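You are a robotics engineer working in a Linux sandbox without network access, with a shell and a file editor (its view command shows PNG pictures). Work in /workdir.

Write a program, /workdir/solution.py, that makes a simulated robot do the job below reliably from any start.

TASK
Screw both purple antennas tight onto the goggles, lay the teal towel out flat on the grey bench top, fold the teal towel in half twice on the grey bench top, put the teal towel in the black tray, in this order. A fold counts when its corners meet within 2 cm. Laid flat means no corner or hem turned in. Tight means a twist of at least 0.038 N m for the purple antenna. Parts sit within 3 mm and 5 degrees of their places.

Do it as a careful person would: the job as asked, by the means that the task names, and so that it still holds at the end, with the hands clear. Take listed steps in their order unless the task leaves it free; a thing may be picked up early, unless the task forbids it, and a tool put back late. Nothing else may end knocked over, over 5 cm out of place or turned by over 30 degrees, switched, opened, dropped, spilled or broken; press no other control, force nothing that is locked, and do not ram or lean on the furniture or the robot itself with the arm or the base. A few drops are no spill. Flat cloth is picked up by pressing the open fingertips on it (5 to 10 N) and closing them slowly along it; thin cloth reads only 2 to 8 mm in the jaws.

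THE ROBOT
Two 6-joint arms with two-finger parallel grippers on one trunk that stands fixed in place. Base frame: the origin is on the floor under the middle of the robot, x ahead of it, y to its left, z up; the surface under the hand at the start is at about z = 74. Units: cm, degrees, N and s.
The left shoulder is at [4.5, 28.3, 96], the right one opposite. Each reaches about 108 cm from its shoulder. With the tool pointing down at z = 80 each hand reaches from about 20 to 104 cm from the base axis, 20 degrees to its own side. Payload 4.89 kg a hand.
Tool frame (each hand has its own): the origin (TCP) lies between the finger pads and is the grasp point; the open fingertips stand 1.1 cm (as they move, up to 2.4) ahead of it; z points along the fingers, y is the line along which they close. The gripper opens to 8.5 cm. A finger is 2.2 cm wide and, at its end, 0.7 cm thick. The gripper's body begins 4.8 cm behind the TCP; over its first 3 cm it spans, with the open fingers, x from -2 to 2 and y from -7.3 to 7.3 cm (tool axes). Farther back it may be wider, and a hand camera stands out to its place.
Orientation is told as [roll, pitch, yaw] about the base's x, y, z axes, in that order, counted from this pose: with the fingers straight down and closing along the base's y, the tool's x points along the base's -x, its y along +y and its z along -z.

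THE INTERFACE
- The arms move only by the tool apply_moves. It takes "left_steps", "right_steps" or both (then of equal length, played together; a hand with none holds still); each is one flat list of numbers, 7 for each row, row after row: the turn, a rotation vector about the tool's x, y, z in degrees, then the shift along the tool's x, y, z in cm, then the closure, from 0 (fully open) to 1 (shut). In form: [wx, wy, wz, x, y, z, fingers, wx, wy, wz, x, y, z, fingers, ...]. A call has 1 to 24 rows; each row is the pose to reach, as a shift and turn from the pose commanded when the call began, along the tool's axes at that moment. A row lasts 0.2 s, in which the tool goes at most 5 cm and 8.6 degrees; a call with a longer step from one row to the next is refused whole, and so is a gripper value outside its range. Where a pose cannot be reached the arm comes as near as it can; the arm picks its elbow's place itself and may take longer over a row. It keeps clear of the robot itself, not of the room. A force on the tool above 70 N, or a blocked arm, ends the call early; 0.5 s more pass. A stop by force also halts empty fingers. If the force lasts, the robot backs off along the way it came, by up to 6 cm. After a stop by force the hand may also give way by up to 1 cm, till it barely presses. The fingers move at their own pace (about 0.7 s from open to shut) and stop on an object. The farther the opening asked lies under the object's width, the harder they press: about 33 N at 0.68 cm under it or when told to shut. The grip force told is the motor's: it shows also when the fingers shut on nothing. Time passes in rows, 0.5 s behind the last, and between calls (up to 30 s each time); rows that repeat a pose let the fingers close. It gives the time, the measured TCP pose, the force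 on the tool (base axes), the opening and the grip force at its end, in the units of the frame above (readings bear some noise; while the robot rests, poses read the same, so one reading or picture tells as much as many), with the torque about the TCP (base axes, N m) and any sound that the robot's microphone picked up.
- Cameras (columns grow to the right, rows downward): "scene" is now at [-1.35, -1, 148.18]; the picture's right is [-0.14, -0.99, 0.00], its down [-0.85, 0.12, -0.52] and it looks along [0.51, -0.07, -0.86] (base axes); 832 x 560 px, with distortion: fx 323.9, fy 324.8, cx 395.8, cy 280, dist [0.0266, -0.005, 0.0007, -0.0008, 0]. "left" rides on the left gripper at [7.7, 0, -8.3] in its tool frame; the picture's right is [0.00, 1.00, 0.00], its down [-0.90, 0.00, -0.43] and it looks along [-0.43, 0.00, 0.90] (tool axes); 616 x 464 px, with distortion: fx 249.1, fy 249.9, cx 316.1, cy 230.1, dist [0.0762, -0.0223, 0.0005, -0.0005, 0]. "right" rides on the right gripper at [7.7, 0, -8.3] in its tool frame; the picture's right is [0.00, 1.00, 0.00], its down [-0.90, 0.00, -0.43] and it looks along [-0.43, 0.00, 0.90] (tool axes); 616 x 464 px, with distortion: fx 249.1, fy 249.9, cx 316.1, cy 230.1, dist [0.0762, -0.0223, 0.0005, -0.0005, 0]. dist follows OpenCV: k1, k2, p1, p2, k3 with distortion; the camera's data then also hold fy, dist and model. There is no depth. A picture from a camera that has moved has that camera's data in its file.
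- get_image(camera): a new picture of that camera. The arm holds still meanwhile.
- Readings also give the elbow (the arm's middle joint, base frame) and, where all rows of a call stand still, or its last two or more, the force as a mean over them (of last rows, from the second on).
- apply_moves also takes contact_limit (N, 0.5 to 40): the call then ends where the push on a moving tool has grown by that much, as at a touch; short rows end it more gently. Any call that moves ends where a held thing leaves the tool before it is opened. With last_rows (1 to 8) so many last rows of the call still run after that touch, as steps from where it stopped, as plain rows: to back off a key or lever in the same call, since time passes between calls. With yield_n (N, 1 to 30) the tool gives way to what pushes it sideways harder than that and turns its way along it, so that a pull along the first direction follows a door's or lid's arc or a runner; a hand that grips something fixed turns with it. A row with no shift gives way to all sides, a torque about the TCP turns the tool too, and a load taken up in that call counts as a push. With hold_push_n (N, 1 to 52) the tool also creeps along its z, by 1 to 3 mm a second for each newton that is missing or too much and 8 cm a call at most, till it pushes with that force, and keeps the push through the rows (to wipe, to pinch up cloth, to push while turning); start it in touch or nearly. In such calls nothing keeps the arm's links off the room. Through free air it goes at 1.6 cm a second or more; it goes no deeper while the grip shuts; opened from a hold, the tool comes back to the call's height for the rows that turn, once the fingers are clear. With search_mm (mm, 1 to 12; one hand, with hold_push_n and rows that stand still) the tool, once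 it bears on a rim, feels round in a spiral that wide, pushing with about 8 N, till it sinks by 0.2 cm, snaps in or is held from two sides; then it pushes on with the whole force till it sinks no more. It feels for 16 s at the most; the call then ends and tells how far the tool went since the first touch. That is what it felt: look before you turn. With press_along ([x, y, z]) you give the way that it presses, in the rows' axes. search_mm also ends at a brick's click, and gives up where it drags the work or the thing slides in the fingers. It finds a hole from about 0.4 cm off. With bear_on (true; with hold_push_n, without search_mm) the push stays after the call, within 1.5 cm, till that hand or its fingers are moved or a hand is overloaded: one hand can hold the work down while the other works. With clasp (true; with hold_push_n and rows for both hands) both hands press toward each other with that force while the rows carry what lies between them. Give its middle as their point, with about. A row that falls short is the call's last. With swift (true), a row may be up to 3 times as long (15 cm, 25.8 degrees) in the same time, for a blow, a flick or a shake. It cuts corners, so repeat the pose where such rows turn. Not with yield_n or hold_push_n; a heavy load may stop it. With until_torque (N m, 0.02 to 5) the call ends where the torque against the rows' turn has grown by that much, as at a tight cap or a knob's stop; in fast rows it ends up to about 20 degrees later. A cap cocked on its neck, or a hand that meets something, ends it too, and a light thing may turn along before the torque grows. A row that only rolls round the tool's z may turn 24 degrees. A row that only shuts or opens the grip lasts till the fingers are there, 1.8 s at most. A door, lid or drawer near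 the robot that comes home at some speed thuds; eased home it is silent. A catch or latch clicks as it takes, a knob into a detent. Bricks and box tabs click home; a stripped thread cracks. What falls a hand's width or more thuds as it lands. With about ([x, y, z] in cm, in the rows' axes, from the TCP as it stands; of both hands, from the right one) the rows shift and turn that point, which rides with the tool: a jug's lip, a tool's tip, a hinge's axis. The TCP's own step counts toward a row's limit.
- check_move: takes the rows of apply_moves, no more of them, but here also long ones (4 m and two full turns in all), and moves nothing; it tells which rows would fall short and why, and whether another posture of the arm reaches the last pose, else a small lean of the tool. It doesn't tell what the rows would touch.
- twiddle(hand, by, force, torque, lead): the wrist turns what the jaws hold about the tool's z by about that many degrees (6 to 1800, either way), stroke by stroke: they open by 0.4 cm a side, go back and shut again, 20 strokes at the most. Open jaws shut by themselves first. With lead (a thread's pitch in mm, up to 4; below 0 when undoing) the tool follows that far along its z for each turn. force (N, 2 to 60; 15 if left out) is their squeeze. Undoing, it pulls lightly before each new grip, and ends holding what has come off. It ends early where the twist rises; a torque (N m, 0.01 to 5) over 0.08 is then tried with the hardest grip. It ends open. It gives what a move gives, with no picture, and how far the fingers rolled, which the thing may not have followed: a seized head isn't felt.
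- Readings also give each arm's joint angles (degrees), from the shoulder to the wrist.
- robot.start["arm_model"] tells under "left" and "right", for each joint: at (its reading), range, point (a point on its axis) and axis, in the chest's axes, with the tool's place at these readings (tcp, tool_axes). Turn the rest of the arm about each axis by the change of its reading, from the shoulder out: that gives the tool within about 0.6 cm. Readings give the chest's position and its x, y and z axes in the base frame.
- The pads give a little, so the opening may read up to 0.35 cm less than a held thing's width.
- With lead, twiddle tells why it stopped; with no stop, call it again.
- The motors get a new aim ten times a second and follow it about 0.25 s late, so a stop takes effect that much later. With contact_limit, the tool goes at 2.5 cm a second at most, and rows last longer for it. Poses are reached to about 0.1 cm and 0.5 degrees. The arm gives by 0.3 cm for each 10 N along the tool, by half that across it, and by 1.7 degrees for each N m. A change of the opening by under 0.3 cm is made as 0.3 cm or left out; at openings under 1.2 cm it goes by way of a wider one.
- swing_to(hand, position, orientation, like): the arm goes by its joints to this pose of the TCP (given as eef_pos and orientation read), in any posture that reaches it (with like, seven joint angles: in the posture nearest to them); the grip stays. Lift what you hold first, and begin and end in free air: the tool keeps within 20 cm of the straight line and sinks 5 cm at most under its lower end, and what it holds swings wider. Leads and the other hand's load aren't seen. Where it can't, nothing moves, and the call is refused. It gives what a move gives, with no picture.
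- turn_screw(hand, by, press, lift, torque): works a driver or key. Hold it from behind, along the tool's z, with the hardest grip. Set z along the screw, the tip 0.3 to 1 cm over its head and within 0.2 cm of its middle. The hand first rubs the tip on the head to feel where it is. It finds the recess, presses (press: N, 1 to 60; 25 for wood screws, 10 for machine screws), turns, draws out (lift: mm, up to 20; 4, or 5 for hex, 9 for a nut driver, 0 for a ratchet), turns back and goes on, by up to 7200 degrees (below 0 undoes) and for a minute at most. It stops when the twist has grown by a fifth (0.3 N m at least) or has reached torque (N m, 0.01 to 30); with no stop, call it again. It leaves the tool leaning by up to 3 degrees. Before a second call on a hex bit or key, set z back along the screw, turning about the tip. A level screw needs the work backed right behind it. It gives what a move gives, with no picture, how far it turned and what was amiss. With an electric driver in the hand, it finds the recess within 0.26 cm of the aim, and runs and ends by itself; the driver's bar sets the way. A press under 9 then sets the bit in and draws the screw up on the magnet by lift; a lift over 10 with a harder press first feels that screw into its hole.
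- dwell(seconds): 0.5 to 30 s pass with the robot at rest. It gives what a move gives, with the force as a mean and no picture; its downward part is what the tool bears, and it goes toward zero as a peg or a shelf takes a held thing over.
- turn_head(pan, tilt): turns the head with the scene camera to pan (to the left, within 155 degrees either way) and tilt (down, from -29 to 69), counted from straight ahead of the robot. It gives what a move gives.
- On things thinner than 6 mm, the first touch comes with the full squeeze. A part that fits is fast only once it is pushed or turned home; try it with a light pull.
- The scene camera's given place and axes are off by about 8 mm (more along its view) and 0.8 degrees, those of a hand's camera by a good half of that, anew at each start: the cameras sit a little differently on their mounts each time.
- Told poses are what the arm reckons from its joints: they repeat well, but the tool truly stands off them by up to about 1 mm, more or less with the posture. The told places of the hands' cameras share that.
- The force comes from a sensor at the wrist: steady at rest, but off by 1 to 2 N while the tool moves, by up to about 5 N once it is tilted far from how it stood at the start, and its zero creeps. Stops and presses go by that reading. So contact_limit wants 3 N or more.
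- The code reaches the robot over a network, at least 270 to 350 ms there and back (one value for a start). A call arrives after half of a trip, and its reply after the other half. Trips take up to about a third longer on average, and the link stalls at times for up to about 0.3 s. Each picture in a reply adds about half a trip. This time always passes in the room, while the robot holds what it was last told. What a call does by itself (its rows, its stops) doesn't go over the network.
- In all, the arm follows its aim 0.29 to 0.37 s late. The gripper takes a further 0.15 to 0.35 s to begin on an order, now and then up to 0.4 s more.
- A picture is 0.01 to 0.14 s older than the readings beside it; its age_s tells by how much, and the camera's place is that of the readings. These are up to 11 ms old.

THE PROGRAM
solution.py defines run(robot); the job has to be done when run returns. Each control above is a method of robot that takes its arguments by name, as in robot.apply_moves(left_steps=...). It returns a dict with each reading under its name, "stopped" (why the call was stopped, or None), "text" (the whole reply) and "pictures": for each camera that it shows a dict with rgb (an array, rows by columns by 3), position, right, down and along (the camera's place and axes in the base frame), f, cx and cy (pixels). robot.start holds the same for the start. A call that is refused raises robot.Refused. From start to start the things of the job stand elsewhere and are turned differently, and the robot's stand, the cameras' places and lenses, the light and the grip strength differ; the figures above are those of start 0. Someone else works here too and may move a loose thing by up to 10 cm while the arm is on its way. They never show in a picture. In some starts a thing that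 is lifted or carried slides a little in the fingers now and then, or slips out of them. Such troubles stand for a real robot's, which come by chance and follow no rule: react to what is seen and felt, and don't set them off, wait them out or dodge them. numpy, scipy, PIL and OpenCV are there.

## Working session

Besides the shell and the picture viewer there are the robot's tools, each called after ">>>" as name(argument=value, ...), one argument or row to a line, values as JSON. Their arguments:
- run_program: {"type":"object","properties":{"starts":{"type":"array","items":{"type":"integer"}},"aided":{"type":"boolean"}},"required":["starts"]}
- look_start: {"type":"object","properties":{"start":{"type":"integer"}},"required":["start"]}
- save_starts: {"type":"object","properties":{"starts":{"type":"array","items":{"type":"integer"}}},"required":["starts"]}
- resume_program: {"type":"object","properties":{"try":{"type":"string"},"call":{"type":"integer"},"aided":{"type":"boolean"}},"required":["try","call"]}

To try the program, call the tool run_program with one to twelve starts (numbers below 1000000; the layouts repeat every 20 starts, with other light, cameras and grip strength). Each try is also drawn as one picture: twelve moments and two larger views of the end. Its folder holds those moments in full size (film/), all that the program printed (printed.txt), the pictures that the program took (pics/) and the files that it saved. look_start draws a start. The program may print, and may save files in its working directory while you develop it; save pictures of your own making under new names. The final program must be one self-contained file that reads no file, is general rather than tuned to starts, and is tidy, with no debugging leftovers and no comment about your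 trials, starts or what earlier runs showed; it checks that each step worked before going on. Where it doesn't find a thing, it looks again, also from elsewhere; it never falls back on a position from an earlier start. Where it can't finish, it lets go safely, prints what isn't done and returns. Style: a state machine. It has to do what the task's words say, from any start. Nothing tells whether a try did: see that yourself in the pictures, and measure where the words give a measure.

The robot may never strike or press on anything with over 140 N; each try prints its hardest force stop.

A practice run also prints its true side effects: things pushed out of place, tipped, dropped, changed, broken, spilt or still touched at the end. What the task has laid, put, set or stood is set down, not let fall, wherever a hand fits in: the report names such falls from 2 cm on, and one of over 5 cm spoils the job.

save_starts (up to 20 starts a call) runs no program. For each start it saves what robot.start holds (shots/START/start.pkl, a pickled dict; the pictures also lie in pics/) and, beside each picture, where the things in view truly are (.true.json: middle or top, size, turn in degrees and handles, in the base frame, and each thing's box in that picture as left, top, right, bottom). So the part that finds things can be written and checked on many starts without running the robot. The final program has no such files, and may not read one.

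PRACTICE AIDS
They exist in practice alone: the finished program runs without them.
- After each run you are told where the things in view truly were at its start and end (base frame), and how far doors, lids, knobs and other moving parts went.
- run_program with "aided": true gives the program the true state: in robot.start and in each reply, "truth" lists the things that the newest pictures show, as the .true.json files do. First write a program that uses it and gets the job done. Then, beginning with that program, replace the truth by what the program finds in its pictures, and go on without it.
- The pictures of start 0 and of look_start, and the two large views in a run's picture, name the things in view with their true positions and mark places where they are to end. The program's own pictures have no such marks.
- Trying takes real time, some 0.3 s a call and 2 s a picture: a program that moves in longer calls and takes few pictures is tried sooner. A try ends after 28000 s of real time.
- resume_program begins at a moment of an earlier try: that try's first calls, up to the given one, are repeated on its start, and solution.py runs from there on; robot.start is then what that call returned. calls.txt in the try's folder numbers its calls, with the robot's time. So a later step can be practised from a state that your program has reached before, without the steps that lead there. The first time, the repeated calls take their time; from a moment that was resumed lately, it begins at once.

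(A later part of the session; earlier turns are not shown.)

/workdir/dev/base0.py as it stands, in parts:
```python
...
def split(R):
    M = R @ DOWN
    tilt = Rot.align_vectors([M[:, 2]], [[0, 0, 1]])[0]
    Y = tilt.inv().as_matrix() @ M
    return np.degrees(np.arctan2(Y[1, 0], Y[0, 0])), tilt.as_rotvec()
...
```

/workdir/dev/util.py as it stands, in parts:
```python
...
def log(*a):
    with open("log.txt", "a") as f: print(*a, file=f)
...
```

```bash
cd /workdir && sed -n 1,200p dev/e38.py | cut -c1-220 | sed -n '/def turn_over/,/^def recover/p'; grep -n "paths *=" -A4 dev/e38.py | cut -c1-250; for r in 048 049 052 054; do echo "== $r"; d=$(ls -d runs/${r}_start* | head -1); head -1 $d/log.txt | cut -c1-200; done; for d in runs/049_start{0,3,7,10}; do grep " C(" $d/log.txt | cut -c1-120; echo; done
```

```text
    def turn_over(self, towel):
        arms, site, frame = self.arms, self.site, towel.frame()
        k = right_end(frame, TOWEL_LONG)
        goal, corner = frame[k], corner_of(frame, k - 1)
        way = unit(goal - corner.tip); across = heading(azimuth(way) + 90)
        self.rep = rep = Rep(arms, goal, way, across); rep("START")
        yaw = azimuth(corner.inward)
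        corner = self.pinch({LEFT: corner}, {LEFT: yaw}, 2, {LEFT: P["bite"]})[LEFT]
        rep("GRIP")
        middle, held = (goal + corner.tip) / 2, arms.aim[LEFT].axes
        trail = azimuth(across) + 19.0
        roll = Rotation.from_matrix(attitude(trail + 180.0, 50.0, trail) @ held.T).as_rotvec()

        def over(run, aside, rise, share):
            axes = Rotation.from_rotvec(share * roll).as_matrix() @ held
            return Pose(at(middle + run * way + aside * across, site.z + rise) - (TIP_SHUT - 0.4) * axes[:, 2], axes, 0.0)

        arms.move({LEFT: [over(*station) for station in P["path"]]}, step=2.5)
        self.confirm([LEFT]); rep("OVER"); arms.view("scene")
        arms.jaws({LEFT: 7.0}, rows=4)
        arms.move({LEFT: [arms.aim[LEFT].but(shift=2.5 * UP), arms.aim[LEFT].but(shift=11 * UP, axes=attitude(trail + 150.0, 10.0, trail))]})
        rep("FLIP")
        return middle + 13.7 * way - 9.0 * across, goal, way, across

    def match_corners(self, towel, loose, goal, way, across):
        arms, site, bite, rep = self.arms, self.site, P["rebite"], self.rep
        corner = min(towel.corners(), key=lambda c: norm(c.tip - loose))
        log("  loose (%.1f %.1f) angle %.0f inward %.0f" % ((corner.tip - goal) @ way, (corner.tip - goal) @ across, corner.angle, azimuth(corner.inward) - azimuth(across)))
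        if norm(corner.tip - loose) > 7: raise Setback("no loose corner")
        corner = self.pinch({LEFT: corner}, {LEFT: azimuth(corner.inward)}, 2, {LEFT: bite})[LEFT]
        rep("REGRIP")
        inward = unit(across - way); yaw = azimuth(inward)
        arms.move({LEFT: [self.shut_at(LEFT, corner.tip + 3.5 * corner.inward, 6.5, (azimuth(corner.inward) + yaw) / 2),
                          self.shut_at(LEFT, goal - 9.5 * way + 1.4 * across, 9.0, yaw)]}, step=2.0)
        self.confirm([LEFT])
        goal = Towel(arms.view(LEFT), site.z + 2 * CLOTH).corner_near(Corner(goal, inward), 5.0).tip
        rep.o = goal; rep("UNDER")
        end = goal + (bite - 0.8) * inward
        arms.move({LEFT: [self.shut_at(LEFT, end - run * way, clearance, yaw) for run, clearance in ((4, 5.6), (1.2, 2.7), (0, 1.2))]}, step=1.5)
        rep("LAID")
        self.release([LEFT], 2 * bite + 3.0)
        rep("FOLD2"); arms.view(LEFT)
        return goal

def recover(A, W):
80:    paths = (((-15, 4, 8, .1), (-7, 9, 15, .35), (2, 10, 14.5, .65), (8, 5, 10, .9), (11.5, -4, 4, 1)),
81-             ((-17, 2, 8, .1), (-9, 2, 14, .35), (-1, 1, 14.5, .65), (7, -1.5, 10, .9), (11.5, -4, 4, 1)),
82-             ((-16, 5, 7, .1), (-9, 13, 13, .35), (1, 13, 14, .65), (9, 6, 9, .9), (12, -3, 4, 1)))
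83-    P = dict(s=(0.0, -0.5)[VAR // 6], bite=2.0, rebite=2.4, path=paths[VAR % 3], depth=3.8, push=1.0)
84-    site = TrueSite(s0); W = WB(A, site); log("variant", VAR, P, site.near, site.right)
== 048
variant 9 {'over': -0.2, 'bite': 2.0, 'lean': 0, 'hang_yaw': 90, 'depth': 3.8, 'push': 1.0} 37.0 7.590941156007315
== 049
variant 9 {'s': -0.5, 'bite': 2.0, 'rebite': 2.4, 'path': ((-15, 4, 8, 0.1), (-7, 9, 15, 0.35), (2, 10, 14.5, 0.65), (8, 5, 10, 0.9), (11.5, -4, 4, 1)), 'depth': 3.8, 'push': 1.0} 37.0 7.5909411560073
== 052
variant 9 {'s': 0.5, 'bite': 1.5, 'depth': 3.8, 'push': 1.0} 37.0 7.590941156007315
== 054
mount left [-0.14  0.11  0.94  0.02  0.06  0.15] 0.5833333333333334


START C(-0.1 0.2 0.5) D(-0.1 0.7 1.1) B(-41.8 0.4 1.5) A(-43.7 0.9 0.6) max 43.7 (0.52, 76.5) F 0.3
GRIP C(-1.0 -0.4 0.5) D(-0.9 0.1 1.0) B(-42.4 1.9 3.9) A(-43.1 1.3 2.8) max 42.2 (0.48, 79.6) F 0.5
OVER C(-1.0 -0.3 0.5) D(-0.9 0.1 1.0) B(-10.0 -4.3 5.6) A(-10.2 -3.8 5.6) max 10.1 (0.31, 79.7) F 1.6
FLIP C(-1.0 -0.3 0.5) D(-0.9 0.1 1.0) B(-8.5 -10.0 0.3) A(-8.8 -8.5 0.9) max 12.6 (0.34, 78.8) F 0.6
REGRIP C(-0.9 -0.3 0.5) D(-0.8 0.2 1.0) B(-8.9 -9.1 4.2) A(-9.1 -6.8 5.3) max 12.3 (0.32, 81.0) F 0.6
UNDER C(0.2 -0.5 0.5) D(0.2 0.0 1.0) B(-7.2 -0.1 10.8) A(-8.8 1.9 11.8) max 9.3 (0.27, 86.1) F 0.5
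LAID C(0.6 -0.3 0.2) D(0.6 0.3 0.6) B(0.1 -0.3 2.7) A(-1.5 1.6 3.9) max 2.8 (0.26, 81.0) F 2.7
FOLD2 C(0.6 -0.3 0.3) D(0.7 0.3 0.8) B(0.4 -1.4 0.6) A(-1.5 -1.6 1.5) max 2.9 (0.28, 80.5) F 0.6
SGRIP C(-1.0 0.3 3.1) D(-1.0 0.5 3.7) B(0.0 -1.0 4.5) A(-1.6 -0.3 5.2) max 1.8 (0.23, 82.6) F 0.4
HANG C(-5.2 4.2 36.2) D(-5.8 3.7 36.2) B(-5.7 3.6 38.0) A(-6.2 2.1 36.7) max 2.4 (0.11, 112.0) F 0.5
STOWED C(-1.0 1.4 1.2) D(-1.2 1.7 2.0) B(-0.0 0.3 2.7) A(-1.7 1.0 3.5) max 1.8 (0.22, 80.7) F 0.5
END C(0.2 2.2 1.1) D(0.3 2.9 1.4) B(0.1 0.2 1.6) A(-1.8 0.6 2.3) max 3.2 (0.25, 79.5) F 0.6

START C(0.2 0.4 0.8) D(-0.2 0.9 1.3) B(-42.8 0.1 1.5) A(-43.5 0.1 0.4) max 43.7 (0.52, 76.1) F 0.7
GRIP C(-0.8 -0.3 0.8) D(-1.3 0.2 1.3) B(-42.6 0.8 5.6) A(-42.9 0.5 2.8) max 42.1 (0.49, 79.8) F 0.8
OVER C(-0.9 -0.2 0.9) D(-1.2 0.2 1.4) B(-9.7 -5.0 6.5) A(-10.3 -3.1 5.1) max 10.0 (0.31, 80.5) F 3.8
FLIP C(-0.9 -0.2 0.9) D(-1.2 0.2 1.4) B(-6.2 -11.6 0.5) A(-8.3 -9.6 3.0) max 12.8 (0.35, 78.8) F 0.6
REGRIP C(-0.9 -0.2 0.9) D(-1.2 0.2 1.4) B(-6.6 -11.4 4.1) A(-7.0 -8.0 6.3) max 12.8 (0.32, 81.1) F 0.6
UNDER C(0.1 -0.1 0.9) D(-0.2 0.3 1.4) B(-7.0 -0.4 10.6) A(-9.5 2.3 12.7) max 10.0 (0.27, 86.7) F 0.4
LAID C(0.6 0.1 0.4) D(0.3 0.5 0.9) B(0.5 -0.6 2.8) A(-2.1 2.1 4.9) max 3.8 (0.25, 82.4) F 0.9
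FOLD2 C(0.5 0.0 0.3) D(0.3 0.5 0.9) B(0.3 -2.7 0.3) A(-3.8 -5.8 0.7) max 7.5 (0.32, 78.8) F 0.2
```

```bash
cd /workdir && sed -n '/def fold_again/,/def stow/p' dev/g_towel_old.py | cut -c1-260; sed -n '/^def twist_fold3/,$p' dev/f2.py | cut -c1-240; sed -n '/def fold(self/,/^    def /p' dev/g_towel_043.py | cut -c1-200 | head -30
```

```text
    def fold_again(self, frame):
        """Bring the right-hand end of the folded towel over onto its left-hand end; returns the open corner."""
        arms, site = self.arms, self.site
        k = self.right_end(frame, TOWEL_SHORT)
        corners = {LEFT: corner_of(frame, k), RIGHT: corner_of(frame, k + 1)}
        if MODE == 0: del corners[RIGHT]
        yaws = {hand: azimuth(corner.inward) for hand, corner in corners.items()}
        corners[LEFT].tip = corners[LEFT].tip
        self.pinch(corners, yaws, 2, 1.0)
        first = {hand: arms.aim[hand].position[:2] for hand in corners}
        way, across = unit(frame[k - 1] - frame[k] + frame[(k + 2) % 4] - frame[(k + 1) % 4]), unit(frame[(k + 1) % 4] - frame[k])

        def arc(stations):
            arms.move({hand: [arms.upright(hand, at(first[hand] + shift + (extra * way + (0.2 + extra ** 2 / 38) * across) * (hand == LEFT) - 0.2 * across * (hand == RIGHT), self.height(clearance)), yaws[hand], 0.0)
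                              for shift, clearance, extra in stations] for hand in corners}, step=2.5)
            self.confirm(corners)

        arc([(2 * way, 5.5, 0), (6 * way, 10.0, 0), (11 * way, 12.5, 0), (16 * way, 11.5, 0)])
        tip = Towel(arms.view(LEFT), site.z + 2 * CLOTH).corner_near(corner_of(frame, k - 1)).tip
        log("UNDER2", tip, tw(arms))  # dev
        def report(name): c = np.array(tw(arms)[0]); log(name, " ".join("%s(%.1f %.1f %.1f)" % (n, (c[i, :2] - tip) @ way, (c[i, :2] - tip) @ across, c[i, 2] - 74) for n, i in zip("CDBA", order)))
        c = np.array(tw(arms)[0]); order = np.argsort(c[:, 2])[[0, 1, 3, 2]]
        end = tip - 7.0 * way + 0.7 * across - first[LEFT] + (MODE == 2) * 2.0 * across
        arc([(end - 2.5 * way, 8.5, 4.0), (end, 3.5, 6.0)])
        log("PLACED2", [arms.measured(h).position for h in HANDS], tw(arms))  # dev
        self.release(corners)
        arms.move({LEFT: Pose(at(tip + 5 * way + 2 * across, site.z + 16), attitude(azimuth(across - way)), 5.0), **self.park(RIGHT)})
        arms.view(LEFT); report("OVER")
        c = np.array(tw(arms)[0]); B, A = c[order[2], :2], c[order[3], :2]
        corner = Corner(A, across - way)
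        self.pinch({LEFT: corner}, {LEFT: azimuth(corner.inward)}, 2, 0.8, trust=True); report("GRIP")
        held = arms.aim[LEFT]
        end = tip - 0.3 * way + 0.4 * across
        arms.move({LEFT: [held.but(at(end + run * way, self.height(clearance))) for run, clearance in ((2, 5.5), (-4, 8.5), (-1.2, 3.5), (0, 1.7))]}, step=2.0)
        report("SET"); self.release([LEFT]); report("FOLD2")
        self.order = order
        return tip

    def stow(self, frame, open_corner):
def twist_fold3(W, frame, twist=90, back=0.3, low=1.2, side=0.0, length=TOWEL_SHORT, bite=1.0, hold=(8.0, 5.5, 6.0), fin=((8.0, 2.5, 6.0), (7.0, 1.5, 3.5)), pics=True):
    arms, site = W.arms, W.site
    k = W.right_end(frame, length)
    corners = {LEFT: corner_of(frame, k), RIGHT: corner_of(frame, k + 1)}
    yaws = {hand: azimuth(corner.inward) for hand, corner in corners.items()}
    way, across = unit(frame[k - 1] - frame[k] + frame[(k + 2) % 4] - frame[(k + 1) % 4]), unit(frame[(k + 1) % 4] - frame[k])
    rep = Rep(arms, frame[k - 1], way, across); rep("START")
    W.pinch(corners, yaws, 2, bite); rep("GRIP")
    first = {hand: arms.aim[hand].position[:2] for hand in corners}
    sense = np.sign(np.cross(way, across))
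    def lp(shift, clearance, part): return arms.upright(LEFT, at(first[LEFT] + shift, W.height(clearance)), yaws[LEFT] + sense * twist * part, 0.0)
    def rp(short, inward, clearance): return arms.upright(RIGHT, at(first[RIGHT] + (length - 0.7 - short) * way - inward * across, W.height(clearance)), yaws[RIGHT], 0.0)
    arms.move({LEFT: [lp(u * way, c, p) for u, c, p in ((2, 5.5, 0), (6, 10, 0.1), (11, 12.5, 0.35), (16, 11.5, 0.7), (20, 9, 1))],
               RIGHT: [rp(28.7 - u, hold[1] * s, c) for u, c, s in ((2, 5.5, 0.1), (6, 10, 0.4), (11, 12.5, 0.7), (15, 11.5, 0.9), (18, 10, 1))]}, step=2.5)
    W.confirm(HANDS)
    tip = Towel(arms.view(LEFT), site.z + 2 * CLOTH).corner_near(corner_of(frame, k - 1)).tip; rep("MID")
    end = tip - back * way + side * across - first[LEFT]
    arms.move({LEFT: [lp(end - 4 * way, 5.5, 1), lp(end - 1.5 * way, low + 2, 1), lp(end, low, 1)], RIGHT: rp(*hold)}, step=2.0); rep("SET")
    W.release([LEFT]); rep("LFREE")
    if pics: arms.view(LEFT)
    arms.move({RIGHT: [rp(*s) for s in fin]}, step=1.2); rep("RSET")
    if pics: arms.view(LEFT)
    W.release([RIGHT]); rep("FOLD2")
    if pics: arms.view(LEFT)
    return rep
def stow2(W, frame, rep, bite=2.2, low=1.0, pics=True):
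    arms, site = W.arms, W.site
    k = int(np.argmin(np.linalg.norm(frame - rep.o, axis=1)))
    corner, diagonal = corner_of(frame, k), frame[(k + 2) % 4] - frame[k]
    long_side = max((frame[(k + 1) % 4] - frame[k], frame[k - 1] - frame[k]), key=norm)
    turning = wrap(site.tray_heading + 180.0 - azimuth(long_side))
    trail = heading(azimuth(diagonal) + turning); length = norm(diagonal)
    end = site.tray - (length / 2 - 0.5 - bite) * trail
    yaw = arms.easier_yaw(RIGHT, corner.tip, azimuth(corner.inward), end, turning)
    arms.move(W.park(LEFT))
    W.pinch({RIGHT: corner}, {RIGHT: yaw}, 4, bite)
    rep.o, rep.w, rep.a = arms.aim[RIGHT].position[:2], corner.inward, heading(azimuth(corner.inward) + 90); rep("SGRIP")
    if pics: arms.view(RIGHT)
    here, start = arms.aim[RIGHT].position[:2], end + (length - 4 - bite) * trail
    def pose(place, clearance, angle): return arms.upright(RIGHT, at(place, W.height(clearance)), angle, 0.0)
    arms.move({RIGHT: [pose(here + 0.3 * diagonal, 0.6 * length, yaw), pose(here + 0.5 * diagonal, length + 12, yaw),
                       pose(start, length + 12, yaw + turning), pose(start, length + 1, yaw + turning)]}, step=3.5)
    W.confirm([RIGHT])
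    arms.move({RIGHT: [pose(start - 6 * trail, length - 6, yaw + turning), pose(end + 3 * trail, 4.5, yaw + turning), pose(end, low, yaw + turning)]}, step=2.5)
    rep.o, rep.w, rep.a = end, trail, heading(azimuth(trail) + 90)
    rep("STOWED"); W.release([RIGHT]); rep("FREE")
    arms.move({RIGHT: arms.upright(RIGHT, at(site.tray - (3, 0), 102), 0, 8.5)}); arms.view(RIGHT)
def stow3(W, frame, rep, depth=3.0, opening=8.5, sink=0.5, pics=True, slant=0.0):
    arms, site = W.arms, W.site
    k = int(np.argmin(np.linalg.norm(frame - rep.o, axis=1)))
    corner, diagonal = corner_of(frame, k), frame[(k + 2) % 4] - frame[k]
    long_side = max((frame[(k + 1) % 4] - frame[k], frame[k - 1] - frame[k]), key=norm)
    turning = wrap(site.tray_heading + 180.0 - azimuth(long_side))
    trail = heading(azimuth(diagonal) + turning); length = norm(diagonal)
    end = site.tray - (length / 2 - 2.0 - depth) * trail
    yaw = arms.easier_yaw(RIGHT, corner.tip, azimuth(corner.inward) + 90, end, turning)
    arms.move(W.park(LEFT))
    rep.o, rep.w, rep.a = corner.tip + depth * corner.inward, corner.inward, heading(azimuth(corner.inward) + 90); rep("BEFORE")
    wide_pinch(W, RIGHT, rep.o, yaw, opening); rep("SGRIP")
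    if pics: arms.view(RIGHT)
    here, start = arms.aim[RIGHT].position[:2], end + (length - 8) * trail
    def pose(place, clearance, angle): return arms.upright(RIGHT, at(place, W.height(clearance)), angle, 0.0)
    arms.move({RIGHT: [pose(here + 0.3 * diagonal, 0.5 * length, yaw), pose(here + 0.5 * diagonal, length + 8, yaw),
                       pose(start, length + 8, yaw + turning), pose(start, length - 3, yaw + turning)]}, step=3.5)
    W.confirm([RIGHT])
    arms.move({RIGHT: [pose(start - 6 * trail, length - 10, yaw + turning), pose(end + 3 * trail, 4.5, yaw + turning), pose(end, 1.8, yaw + turning)]}, step=2.5)
    rep.o, rep.w, rep.a = end, heading(azimuth(corner.inward) + turning), heading(azimuth(corner.inward) + turning + 90)
    rep("STOWED")
    if pics: arms.view(RIGHT)
    spread_out(W, RIGHT, 74.4, opening, sink); rep("FREE")
    arms.move({RIGHT: arms.upright(RIGHT, at(site.tray - (3, 0), 102), 0, 8.5)}); arms.view(RIGHT)
def lean_pinch(W, corners, leans, layers, bites):
    """pinch with each tool leaning toward the cloth"""
    arms = W.arms; opening = 5.8
    yaws = {h: azimuth(c.inward) for h, c in corners.items()}
    arms.move({h: arms.upright(h, at(c.tip + c.inward, W.site.z + 13), yaws[h], opening) for h, c in corners.items()})
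    corners = {h: Towel(arms.view(h), W.site.z + layers * CLOTH).corner_near(c) for h, c in corners.items()}
    axes = {h: attitude(yaws[h], leans[h], yaws[h]) for h in corners}
    def pose(h, spot, w, order=None, roll=0):
        return Pose(spot - axes[h] @ (PAD_HALF_WIDTH * (leans[h] > 0), 0, tip_length(w)), turn(axes[h][:, 2], roll) @ axes[h], w if order is None else order)
    spots = {h: at(c.tip + bites[h] * c.inward, W.site.z) for h, c in corners.items()}
    arms.move({h: [pose(h, spots[h] + z * UP, opening) for z in (8, 5)] for h in corners}, step=3.0); arms.rest()
    free = {h: arms.force(h)[2] for h in corners}
    arms.move({h: pose(h, spots[h] + 0.35 * UP, opening) for h in corners}, step=2.0)
    for _ in range(6):
        need = [h for h in corners if arms.force(h)[2] - free[h] < 4.5]
        if not need: break
        for h in need: spots[h] = spots[h] - 0.15 * UP
        arms.play({h: [pose(h, spots[h] + 0.35 * UP, opening)] * 2 for h in corners})
    log("  pressed", ["%.2f %.1f" % (spots[h][2] + 0.35 - 74, arms.force(h)[2] - free[h]) for h in corners])
    for _ in range(4):
        widths = [*np.arange(max(map(arms.width, corners)) - 0.45, 1.2, -0.45), *[0.0] * 5]
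        rolls = [0.1 * (-1) ** k for k in range(len(widths) - 1)] + [0.0]
        if not arms.play({h: [pose(h, spots[h] + 0.35 * UP, b, w, r) for b, w, r in zip([opening] + widths, widths, rolls)] for h in corners}): break
    for _ in range(3):
        if not arms.play({h: [arms.aim[h].but(shift=rise * UP, opening=0.0) for rise in (1.0, 2.5)] for h in corners}): break
    arms.note(arms.reading, list(corners)); W.confirm(corners); log("  widths", [arms.width(h) for h in corners])
    return corners
def lean_fold(W, frame, first=35, last=75, inset=2.7, high=4.5, slack=1.5, short=6.5, length=TOWEL_SHORT, pics=True):
    arms, site = W.arms, W.site
    k = W.right_end(frame, length)
    corners = {LEFT: corner_of(frame, k), RIGHT: corner_of(frame, k + 1)}
    way, across = unit(frame[k - 1] - frame[k] + frame[(k + 2) % 4] - frame[(k + 1) % 4]), unit(frame[(k + 1) % 4] - frame[k])
    rep = Rep(arms, frame[k - 1], way, across); rep("START")
    corners = lean_pinch(W, corners, {LEFT: first, RIGHT: 0}, 2, {LEFT: 1.2 if first else 1.0, RIGHT: 1.0}); rep("GRIP")
    held = arms.aim[LEFT]; grip = held.axes.T @ (at(corners[LEFT].tip + 0.4 * corners[LEFT].inward, site.z + 2.5 + 0.3) - held.position)
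    c = corners_now(arms); log("  grip", grip.round(1), [(held.axes.T @ (c[i] - held.position)).round(1) for i in rep.order[2:]])
    r0 = arms.aim[RIGHT]; inward = unit(across - way); axis = at(across, 0) * np.sign(np.cross(way, across))
    y0 = azimuth(corners[LEFT].inward); y1 = y0 + wrap(azimuth(-inward) - y0)
    final = attitude(y1, last, azimuth(inward)); rot = Rotation.from_matrix(final @ held.axes.T).as_rotvec()
    def lp(place, z, part):
        ax = Rotation.from_rotvec(rot * part).as_matrix() @ held.axes
        return Pose(at(place, site.z + z) - ax @ grip, ax, 0.0)
    def rp(run, clearance, inn): return arms.upright(RIGHT, at(r0.position[:2] + run * way - inn * across, W.height(clearance)), arms.yaw(RIGHT), 0.0)
    t0 = corners[LEFT].tip
    arms.move({LEFT: [lp(t0 + u * way + v * across, z, p) for u, v, z, p in ((2, 0.4, 6, 0.2), (6, 0.6, 10.5, 0.45), (11, 0.9, 13, 0.7), (16, 1.2, 12.5, 0.9), (21, 1.5, 10, 1))],
               RIGHT: [rp(u, c, slack * s) for u, c, s in ((2, 5.5, 0.1), (6, 10, 0.4), (11, 12.5, 0.8), (16, 11.5, 1), (20, 9, 1))]}, step=2.5)
    W.confirm(HANDS); rep("MID")
    tip = frame[k - 1]
    if pics: arms.view(LEFT)
    end = tip + inset * inward
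    arms.move({LEFT: lp(end - 1.5 * way, high + 2.5, 1), RIGHT: rp(length - 0.7 - short, 4.0, slack)}, step=2.0); rep("RSET")
    W.release([RIGHT]); rep("RFREE")
    arms.move({LEFT: lp(end, high, 1)}, step=1.5); rep("SET")
    if pics: arms.view(LEFT)
    arms.jaws({LEFT: 7.0}, rows=4); rep("OPEN")
    p = arms.aim[LEFT]; arms.move({LEFT: [p.but(shift=at(-3 * inward, 3)), p.but(shift=at(-3 * inward, 12))]}); rep("FOLD2")
    if pics: arms.view(LEFT)
    return rep
def stow4(W, frame, rep, inside=1.8, deep=2.0, opening=8.5, sink=1.0, pics=True):
    arms, site = W.arms, W.site
    k = int(np.argmin(np.linalg.norm(frame - rep.o, axis=1)))
    short_side, long_side = sorted((frame[(k + 1) % 4] - frame[k], frame[k - 1] - frame[k]), key=norm)
    along, side = unit(long_side), unit(short_side)
    turning = wrap(site.tray_heading + 180.0 - azimuth(along))
    trail, lateral = heading(azimuth(along) + turning), heading(azimuth(side) + turning); length = norm(long_side)
    off = inside + opening / 2
    end = site.tray - (length / 2 - deep) * trail - (norm(short_side) / 2 - off) * lateral
    yaw = arms.easier_yaw(RIGHT, frame[k], azimuth(along), end, turning)
    arms.move(W.park(LEFT))
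    rep.o, rep.w, rep.a = frame[k] + deep * along + off * side, along, side; rep("BEFORE")
    wide_pinch(W, RIGHT, rep.o, yaw, opening); rep("SGRIP")
    if pics: arms.view(RIGHT)
    here, start = arms.aim[RIGHT].position[:2], end + (length - 6) * trail
    def pose(place, clearance, angle): return arms.upright(RIGHT, at(place, W.height(clearance)), angle, 0.0)
    arms.move({RIGHT: [pose(here + 0.3 * long_side, 0.6 * length, yaw), pose(here + 0.5 * long_side, length + 10, yaw),
                       pose(start, length + 10, yaw + turning), pose(start, length + 1, yaw + turning)]}, step=3.5)
    W.confirm([RIGHT]); rep.o, rep.w, rep.a = end, trail, lateral; rep("HANG")
    if pics: arms.view("scene")
    arms.move({RIGHT: [pose(start - 6 * trail, length - 7, yaw + turning), pose(end + 3 * trail, 4.5, yaw + turning), pose(end, 2.0, yaw + turning)]}, step=2.5)
    rep("STOWED")
    if pics: arms.view(RIGHT)
    spread_out(W, RIGHT, 74.4, opening, sink); rep("FREE")
    arms.move({RIGHT: arms.upright(RIGHT, at(site.tray - (3, 0), 102), 0, 8.5)}); arms.view(RIGHT)
def slide(W, frame, shift):
    arms = W.arms; m = frame.mean(axis=0); sp = {LEFT: m + (0, 10), RIGHT: m - (0, 10)}
    arms.move({h: [Pose(at(p, z), attitude(0), 6.0) for z in (90, 80, 77.2)] for h, p in sp.items()})
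    arms.play({h: [arms.aim[h]] * 6 for h in HANDS}, hold_push_n=4)
    arms.play(arms.paths({h: arms.aim[h].but(shift=at(shift, 0)) for h in HANDS}, 1.5))
    arms.move({h: arms.aim[h].but(shift=12 * UP) for h in HANDS})
    return W.look(m + shift).frame()
    def fold(self, frame, length, layers):
        """Pinch up the line that halves the sides of this length, let both halves hang and draw them onto the bench."""
        arms, site = self.arms, self.site
        k = right_end(frame, length)
        near, far = (frame[k] + frame[k - 1]) / 2, (frame[(k + 1) % 4] + frame[(k + 2) % 4]) / 2
        across = azimuth(far - near)
        bites = (1.8, 1.8) if layers == 1 else P["bites"]
        near, far = near + bites[0] * heading(across), far - bites[1] * heading(across)
        reachable = [lean for lean in range(0, 5 if layers == 1 else 45, 5)
                     if arms.reaches(RIGHT, at(far, site.z + 13.0), attitude(0.0, lean, across))]
        if reachable or layers > 1:
            places = {LEFT: near, RIGHT: far}
            axes = {LEFT: attitude(across), RIGHT: attitude(across + 180.0, min(reachable, default=45), across)}
        else:
            places, axes = {LEFT: far, RIGHT: near}, dict.fromkeys(HANDS, attitude(across))
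        upper = heading(across + (90.0 if places[LEFT] is near else -90.0))
        places = {hand: place + P["shift"][layers - 1] * upper for hand, place in places.items()}
        self.rep = rep = Rep2(arms, layers); rep("START", (near + far) / 2); log("  swap", not reachable, reachable[:1], (far - near).round(1))  # dev
        self.gather(self.press(places, axes, JAW_MAX, (2 * layers - 1) * CLOTH), axes, JAW_MAX)
        log("  widths", [arms.width(h) for h in HANDS])  # dev
        self.confirm(HANDS)
        self.link_hands()
        middle, line, _ = self.line()
        hanging = length / 2 - 3.0
        end, ahead = np.array([self.FOLD_X, max(site.right + TOWEL_SHORT / 2, 12.0)]), np.array([1.0, 0.0])
        self.carry([(middle[:2], hanging + 4.0, line), (end + 12 * ahead, hanging + 5.0, 90)])
        rep("HANG")  # dev
        lean = P["lean"][layers - 1]
        axes = {hand: attitude(arms.yaw(hand), lean, 0.0) for hand in HANDS}
        for stations in ([(26.0, hanging + 2.5)], P["path"][layers - 1]):
```

```bash
cd /workdir && python3 - <<'E'
import re, numpy as np
def parse(l): return {m[0]: np.array(m[1].split(), float) for m in re.findall(r'(\w+)\(([-\d. ]+)\)', l)}
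for s in (3,7,9,10,13,16,17,2):
    L=[l for l in open(f'runs/056_start{s}/log.txt') if re.match(r'D\d (HANG|FAR)', l)]
    o=[]
    for h,f in list(zip(L[::2],L[1::2]))[::5]:
        p,q=parse(h),parse(f); o.append("C %s D-C %s -> %s"%((p['C']-p['A']).round(1),(p['D']-p['C']).round(1),(q['D']-q['C'])[:2].round(1)))
    print(s,' | '.join(o))
E
grep -n "HANG" runs/056_start3/log.txt | head -2; grep -c . runs/056_start3/calls.txt; ls runs/056_start3/film | head -20
```

```text
3 C [  2.1  -0.3 -39.3] D-C [0.5 1.6 0.4] -> [ 2.6 -0.1] | C [  2.4  -0.5 -39.3] D-C [0.1 2.4 0.4] -> [2.9 0.8]
7 C [  3.6  -0.9 -40.6] D-C [1.4 0.6 0.5] -> [ 2.4 -0.6] | C [  2.6  -0.3 -40.6] D-C [1.1 0.6 0.3] -> [ 1.4 -0.6]
9 C [  3.8  -0.5 -40.3] D-C [ 1.5  2.3 -0.6] -> [0.2 2.2] | C [  3.4  -0.2 -40.3] D-C [ 1.5  1.3 -0.6] -> [-0.2  0.6]
10 C [  5.1   0.2 -40.1] D-C [ 0.8  1.  -1. ] -> [0.  0.7] | C [  5.    0.4 -40.1] D-C [ 1.1  0.8 -1.2] -> [-0.2  0.3]
13 C [  3.5  -0.7 -40.2] D-C [ 0.2 -0.5  0.5] -> [ 4.4 -0.6] | C [  1.7  -1.  -40.2] D-C [ 1.8 -0.2  0.9] -> [ 2.4 -1.4]
16 C [  2.9   1.1 -39.7] D-C [0.9 1.  0.2] -> [1.2 0.7] | C [  3.9   0.6 -39.8] D-C [0.  2.4 0. ] -> [0.3 2.1]
17 C [  5.8  -1.4 -38.6] D-C [ 0.6  2.5 -0.3] -> [1.5 2.5] | C [  7.4  -0.7 -38.3] D-C [-1.1  3.9 -0.8] -> [2.5 3.7]
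2 C [  4.6  -1.3 -40.3] D-C [ 0.5  0.8 -0.6] -> [0.3 0.5] | C [  3.8  -1.5 -40.2] D-C [ 0.5  1.4 -0.8] -> [-0.4  0.5]
48:D2 HANG C(-6.5 -0.4 5.5) D(-6.0 1.2 5.9) B(-7.7 0.4 47.6) A(-8.6 -0.1 44.8) max 2.9 (0.07, 121.9) F 1.4
51:D3 HANG C(-6.2 -0.5 5.6) D(-6.1 1.5 5.9) B(-7.7 0.4 47.6) A(-8.6 -0.1 44.8) max 3.0 (0.07, 121.9) F 1.1
165
00_0s.png
01_21s.png
02_48s.png
03_68s.png
04_86s.png
05_109s.png
06_130s.png
07_170s.png
08_205s.png
09_245s.png
10_311s.png
11_367s.png
```

```bash
cd /workdir && cat dev/mont.py | head -30; for s in 3 10 16 2; do ls runs/056_start$s/pics | tail -12 | tr '\n' ' '; echo; grep -n "under" runs/056_start$s/log.txt; done
```

```text
import cv2,glob,numpy as np,sys,os
# usage: mont.py out cols scale files...
out,cols,sc=sys.argv[1],int(sys.argv[2]),float(sys.argv[3])
ims=[]
for f in sys.argv[4:]:
    im=cv2.imread(f); im=cv2.resize(im,(int(616*sc),int(464*sc)),interpolation=cv2.INTER_AREA)
    cv2.putText(im,(f.split("_start")[-1].split("/")[0]+":" if "_start" in f else "")+os.path.basename(f)[:-4],(3,14),0,0.5,(0,255,255),1); ims.append(im)
while len(ims)%cols: ims.append(ims[0]*0)
cv2.imwrite(out,np.vstack([np.hstack(ims[i:i+cols]) for i in range(0,len(ims),cols)]))
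124_left.json 124_left.png 128_left.json 128_left.png 137_right.json 137_right.png 187_left.json 187_left.png 188_right.json 188_right.png 196_left.json 196_left.png 
66:  under [13.   5.3] [14.9 -8.9] span 11.8
106_left.json 106_left.png 110_left.json 110_left.png 119_right.json 119_right.png 169_left.json 169_left.png 170_right.json 170_right.png 180_left.json 180_left.png 
64:  under [14.  5.] [14.8 -9.4] span 10.6
166_left.json 166_left.png 167_right.json 167_right.png 177_left.json 177_left.png 181_right.json 181_right.png 184_right.json 184_right.png 200_right.json 200_right.png 
64:  under [14.2  4. ] [ 15.6 -10.5] span 10.6
193_left.json 193_left.png 194_right.json 194_right.png 204_left.json 204_left.png 207_right.json 207_right.png 210_right.json 210_right.png 226_right.json 226_right.png 
67:  under [14.   6.7] [14.1 -7.2] span 10.9
```

```bash
cd /workdir && python3 dev/mont.py /tmp/m.png 3 0.8 runs/056_start3/pics/187_left.png runs/056_start10/pics/169_left.png runs/056_start16/pics/166_left.png runs/056_start3/pics/188_right.png runs/056_start10/pics/170_right.png runs/056_start16/pics/167_right.png runs/056_start3/pics/196_left.png runs/056_start10/pics/180_left.png runs/056_start16/pics/177_left.png
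```

```text
(no output)
```

View /tmp/m.png

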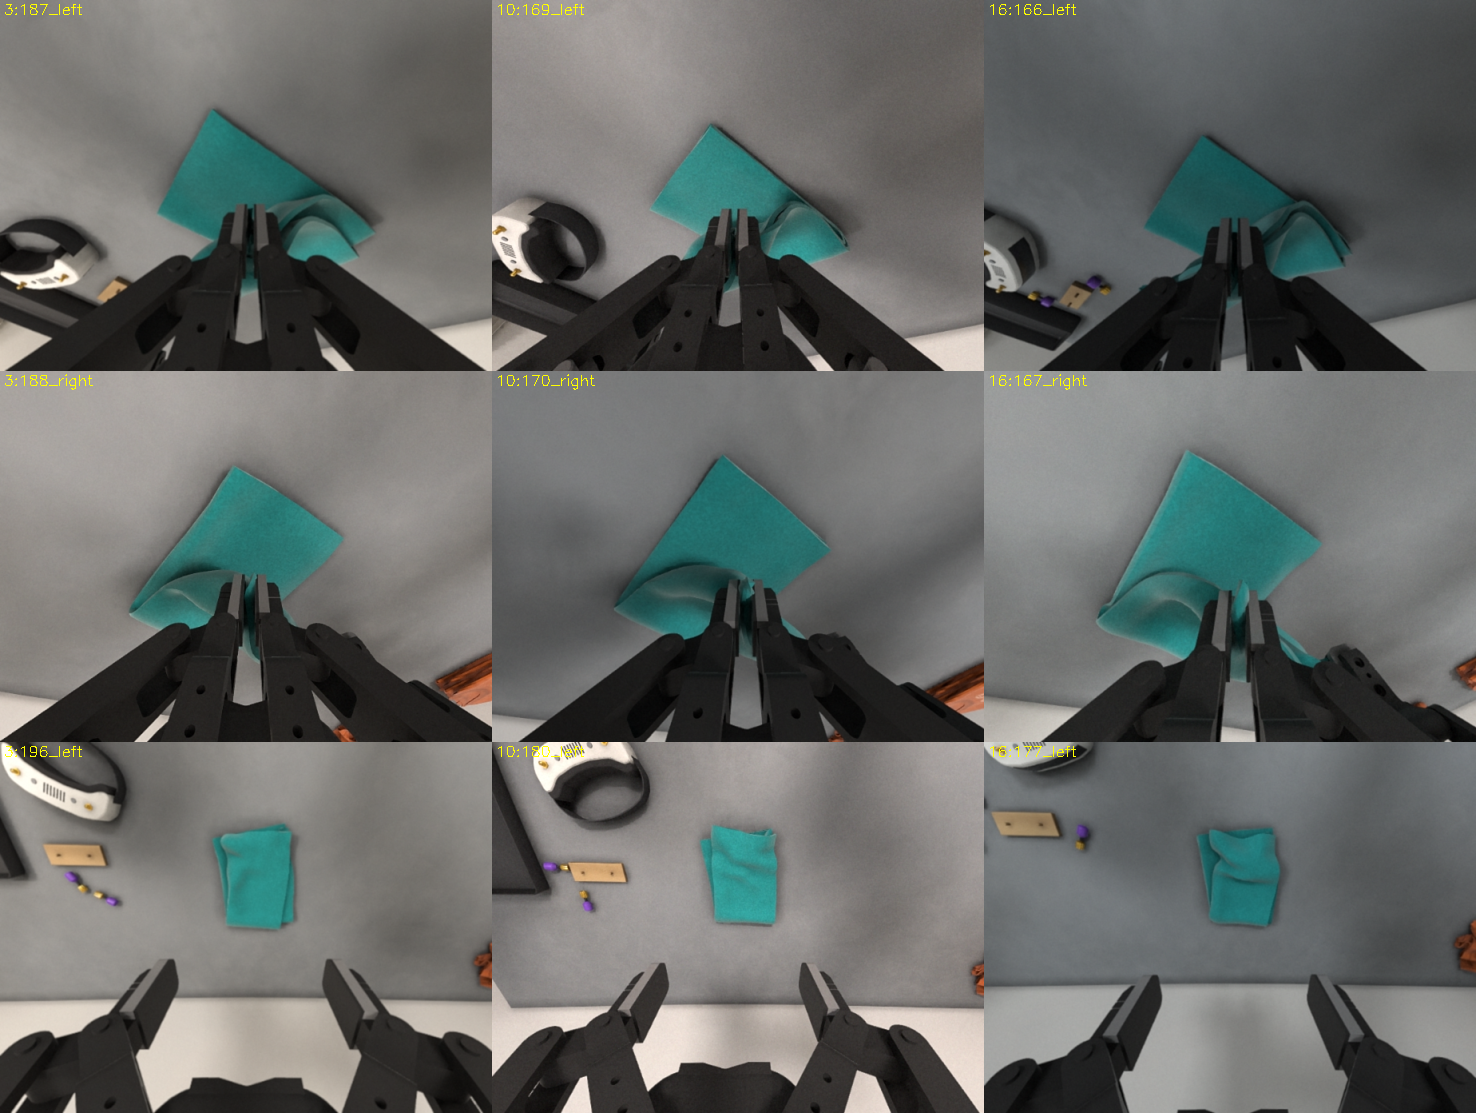

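```bash
cd /workdir && cp src/g_towel.py dev/g_towel_056.py && grep -n "STOP\|SETBACK\|press\|STATE" runs/056_start6/log.txt | cut -c1-330 | sed -n 8,30p
```

```text
20:  press ['0.00 3.1', '0.00 2.2']
21:  press ['-0.17 5.9', '-0.22 5.8']
24:  press ['0.00 4.9']
25:STOP stopped in row 2 (left hand): the held thing left the tool; the commanded pose is now the measured one 
27:  press ['0.00 1.3']
28:  press ['-0.26 9.3']
29:STOP stopped in row 10 (left hand): the force on the tool passed its limit at 70 N (the readings are from after the stop); the commanded pose is  t: 129.0 | left_eef_pos: [34.08, 53.66, 76.69] | left_orientation: [0.3, -9.3, 129.7] | left_ft_force: [-1.5, -2.3, 1.1] | left_torque: [0.2, -0.12, -0.06] | left_gripper_width: 0.4
30:STOP stopped in row 2 (left hand): the force on the tool passed its limit at 70 N (the readings are from after the stop); the commanded pose is n t: 130.2 | left_eef_pos: [34.07, 53.75, 76.57] | left_orientation: [0.0, -9.6, 129.7] | left_ft_force: [0.9, -0.1, 0.8] | left_torque: [0.07, 0.1, -0.02] | left_gripper_width: 0.45 
33:STATE spread t 156
36:  press ['0.00 2.0', '0.00 0.8']
37:  press ['-0.22 6.4', '-0.28 6.6']
41:STATE spread t 195
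44:STATE fold_once t 199
45:  press ['0.00 7.6', '0.00 3.9']
46:  press ['0.06 7.0', '-0.13 5.5']
54:STATE fold_again t 237
56:  press ['0.00 -0.1']
57:  press ['-0.23 4.8']
59:  press ['0.00 2.9']
64:STOP stopped in row 12 (left hand): the force on the tool passed its limit at 70 N (the readings are from after the stop); the commanded pose is  t: 288.2 | left_eef_pos: [85.03, 15.13, 84.74] | left_orientation: [-8.2, -8.0, -41.4] | left_ft_force: [-5.5, -5.3, -1.0] | left_torque: [0.28, -0.16, 0.17] | left_gripper_width: 0
65:SETBACK a move was stopped: stopped in row 12 (left hand): the force on the tool passed its limit at 70 N (the readings are from after the stop); the commanded pose is now the measured one t 288.2 [85.03, 15.13, 84.74] [-8.2, -8.0, -41.4] F [-5.5, -5.3, -1.0] w 0.39 gf 23.4 stopped in row 12 (left hand): the force on the tool
66:STATE recover t 288
67:STOP stopped in row 4 (left hand): the force on the tool passed its limit at 70 N (the readings are from after the stop); the commanded pose is n t: 293.9 | left_eef_pos: [84.9, 14.97, 85.81] | left_orientation: [-0.4, 0.0, -42.5] | left_ft_force: [-17.1, -2.6, 12.3] | left_torque: [0.55, -1.58, 0.68] | left_gripper_width: 0.
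```

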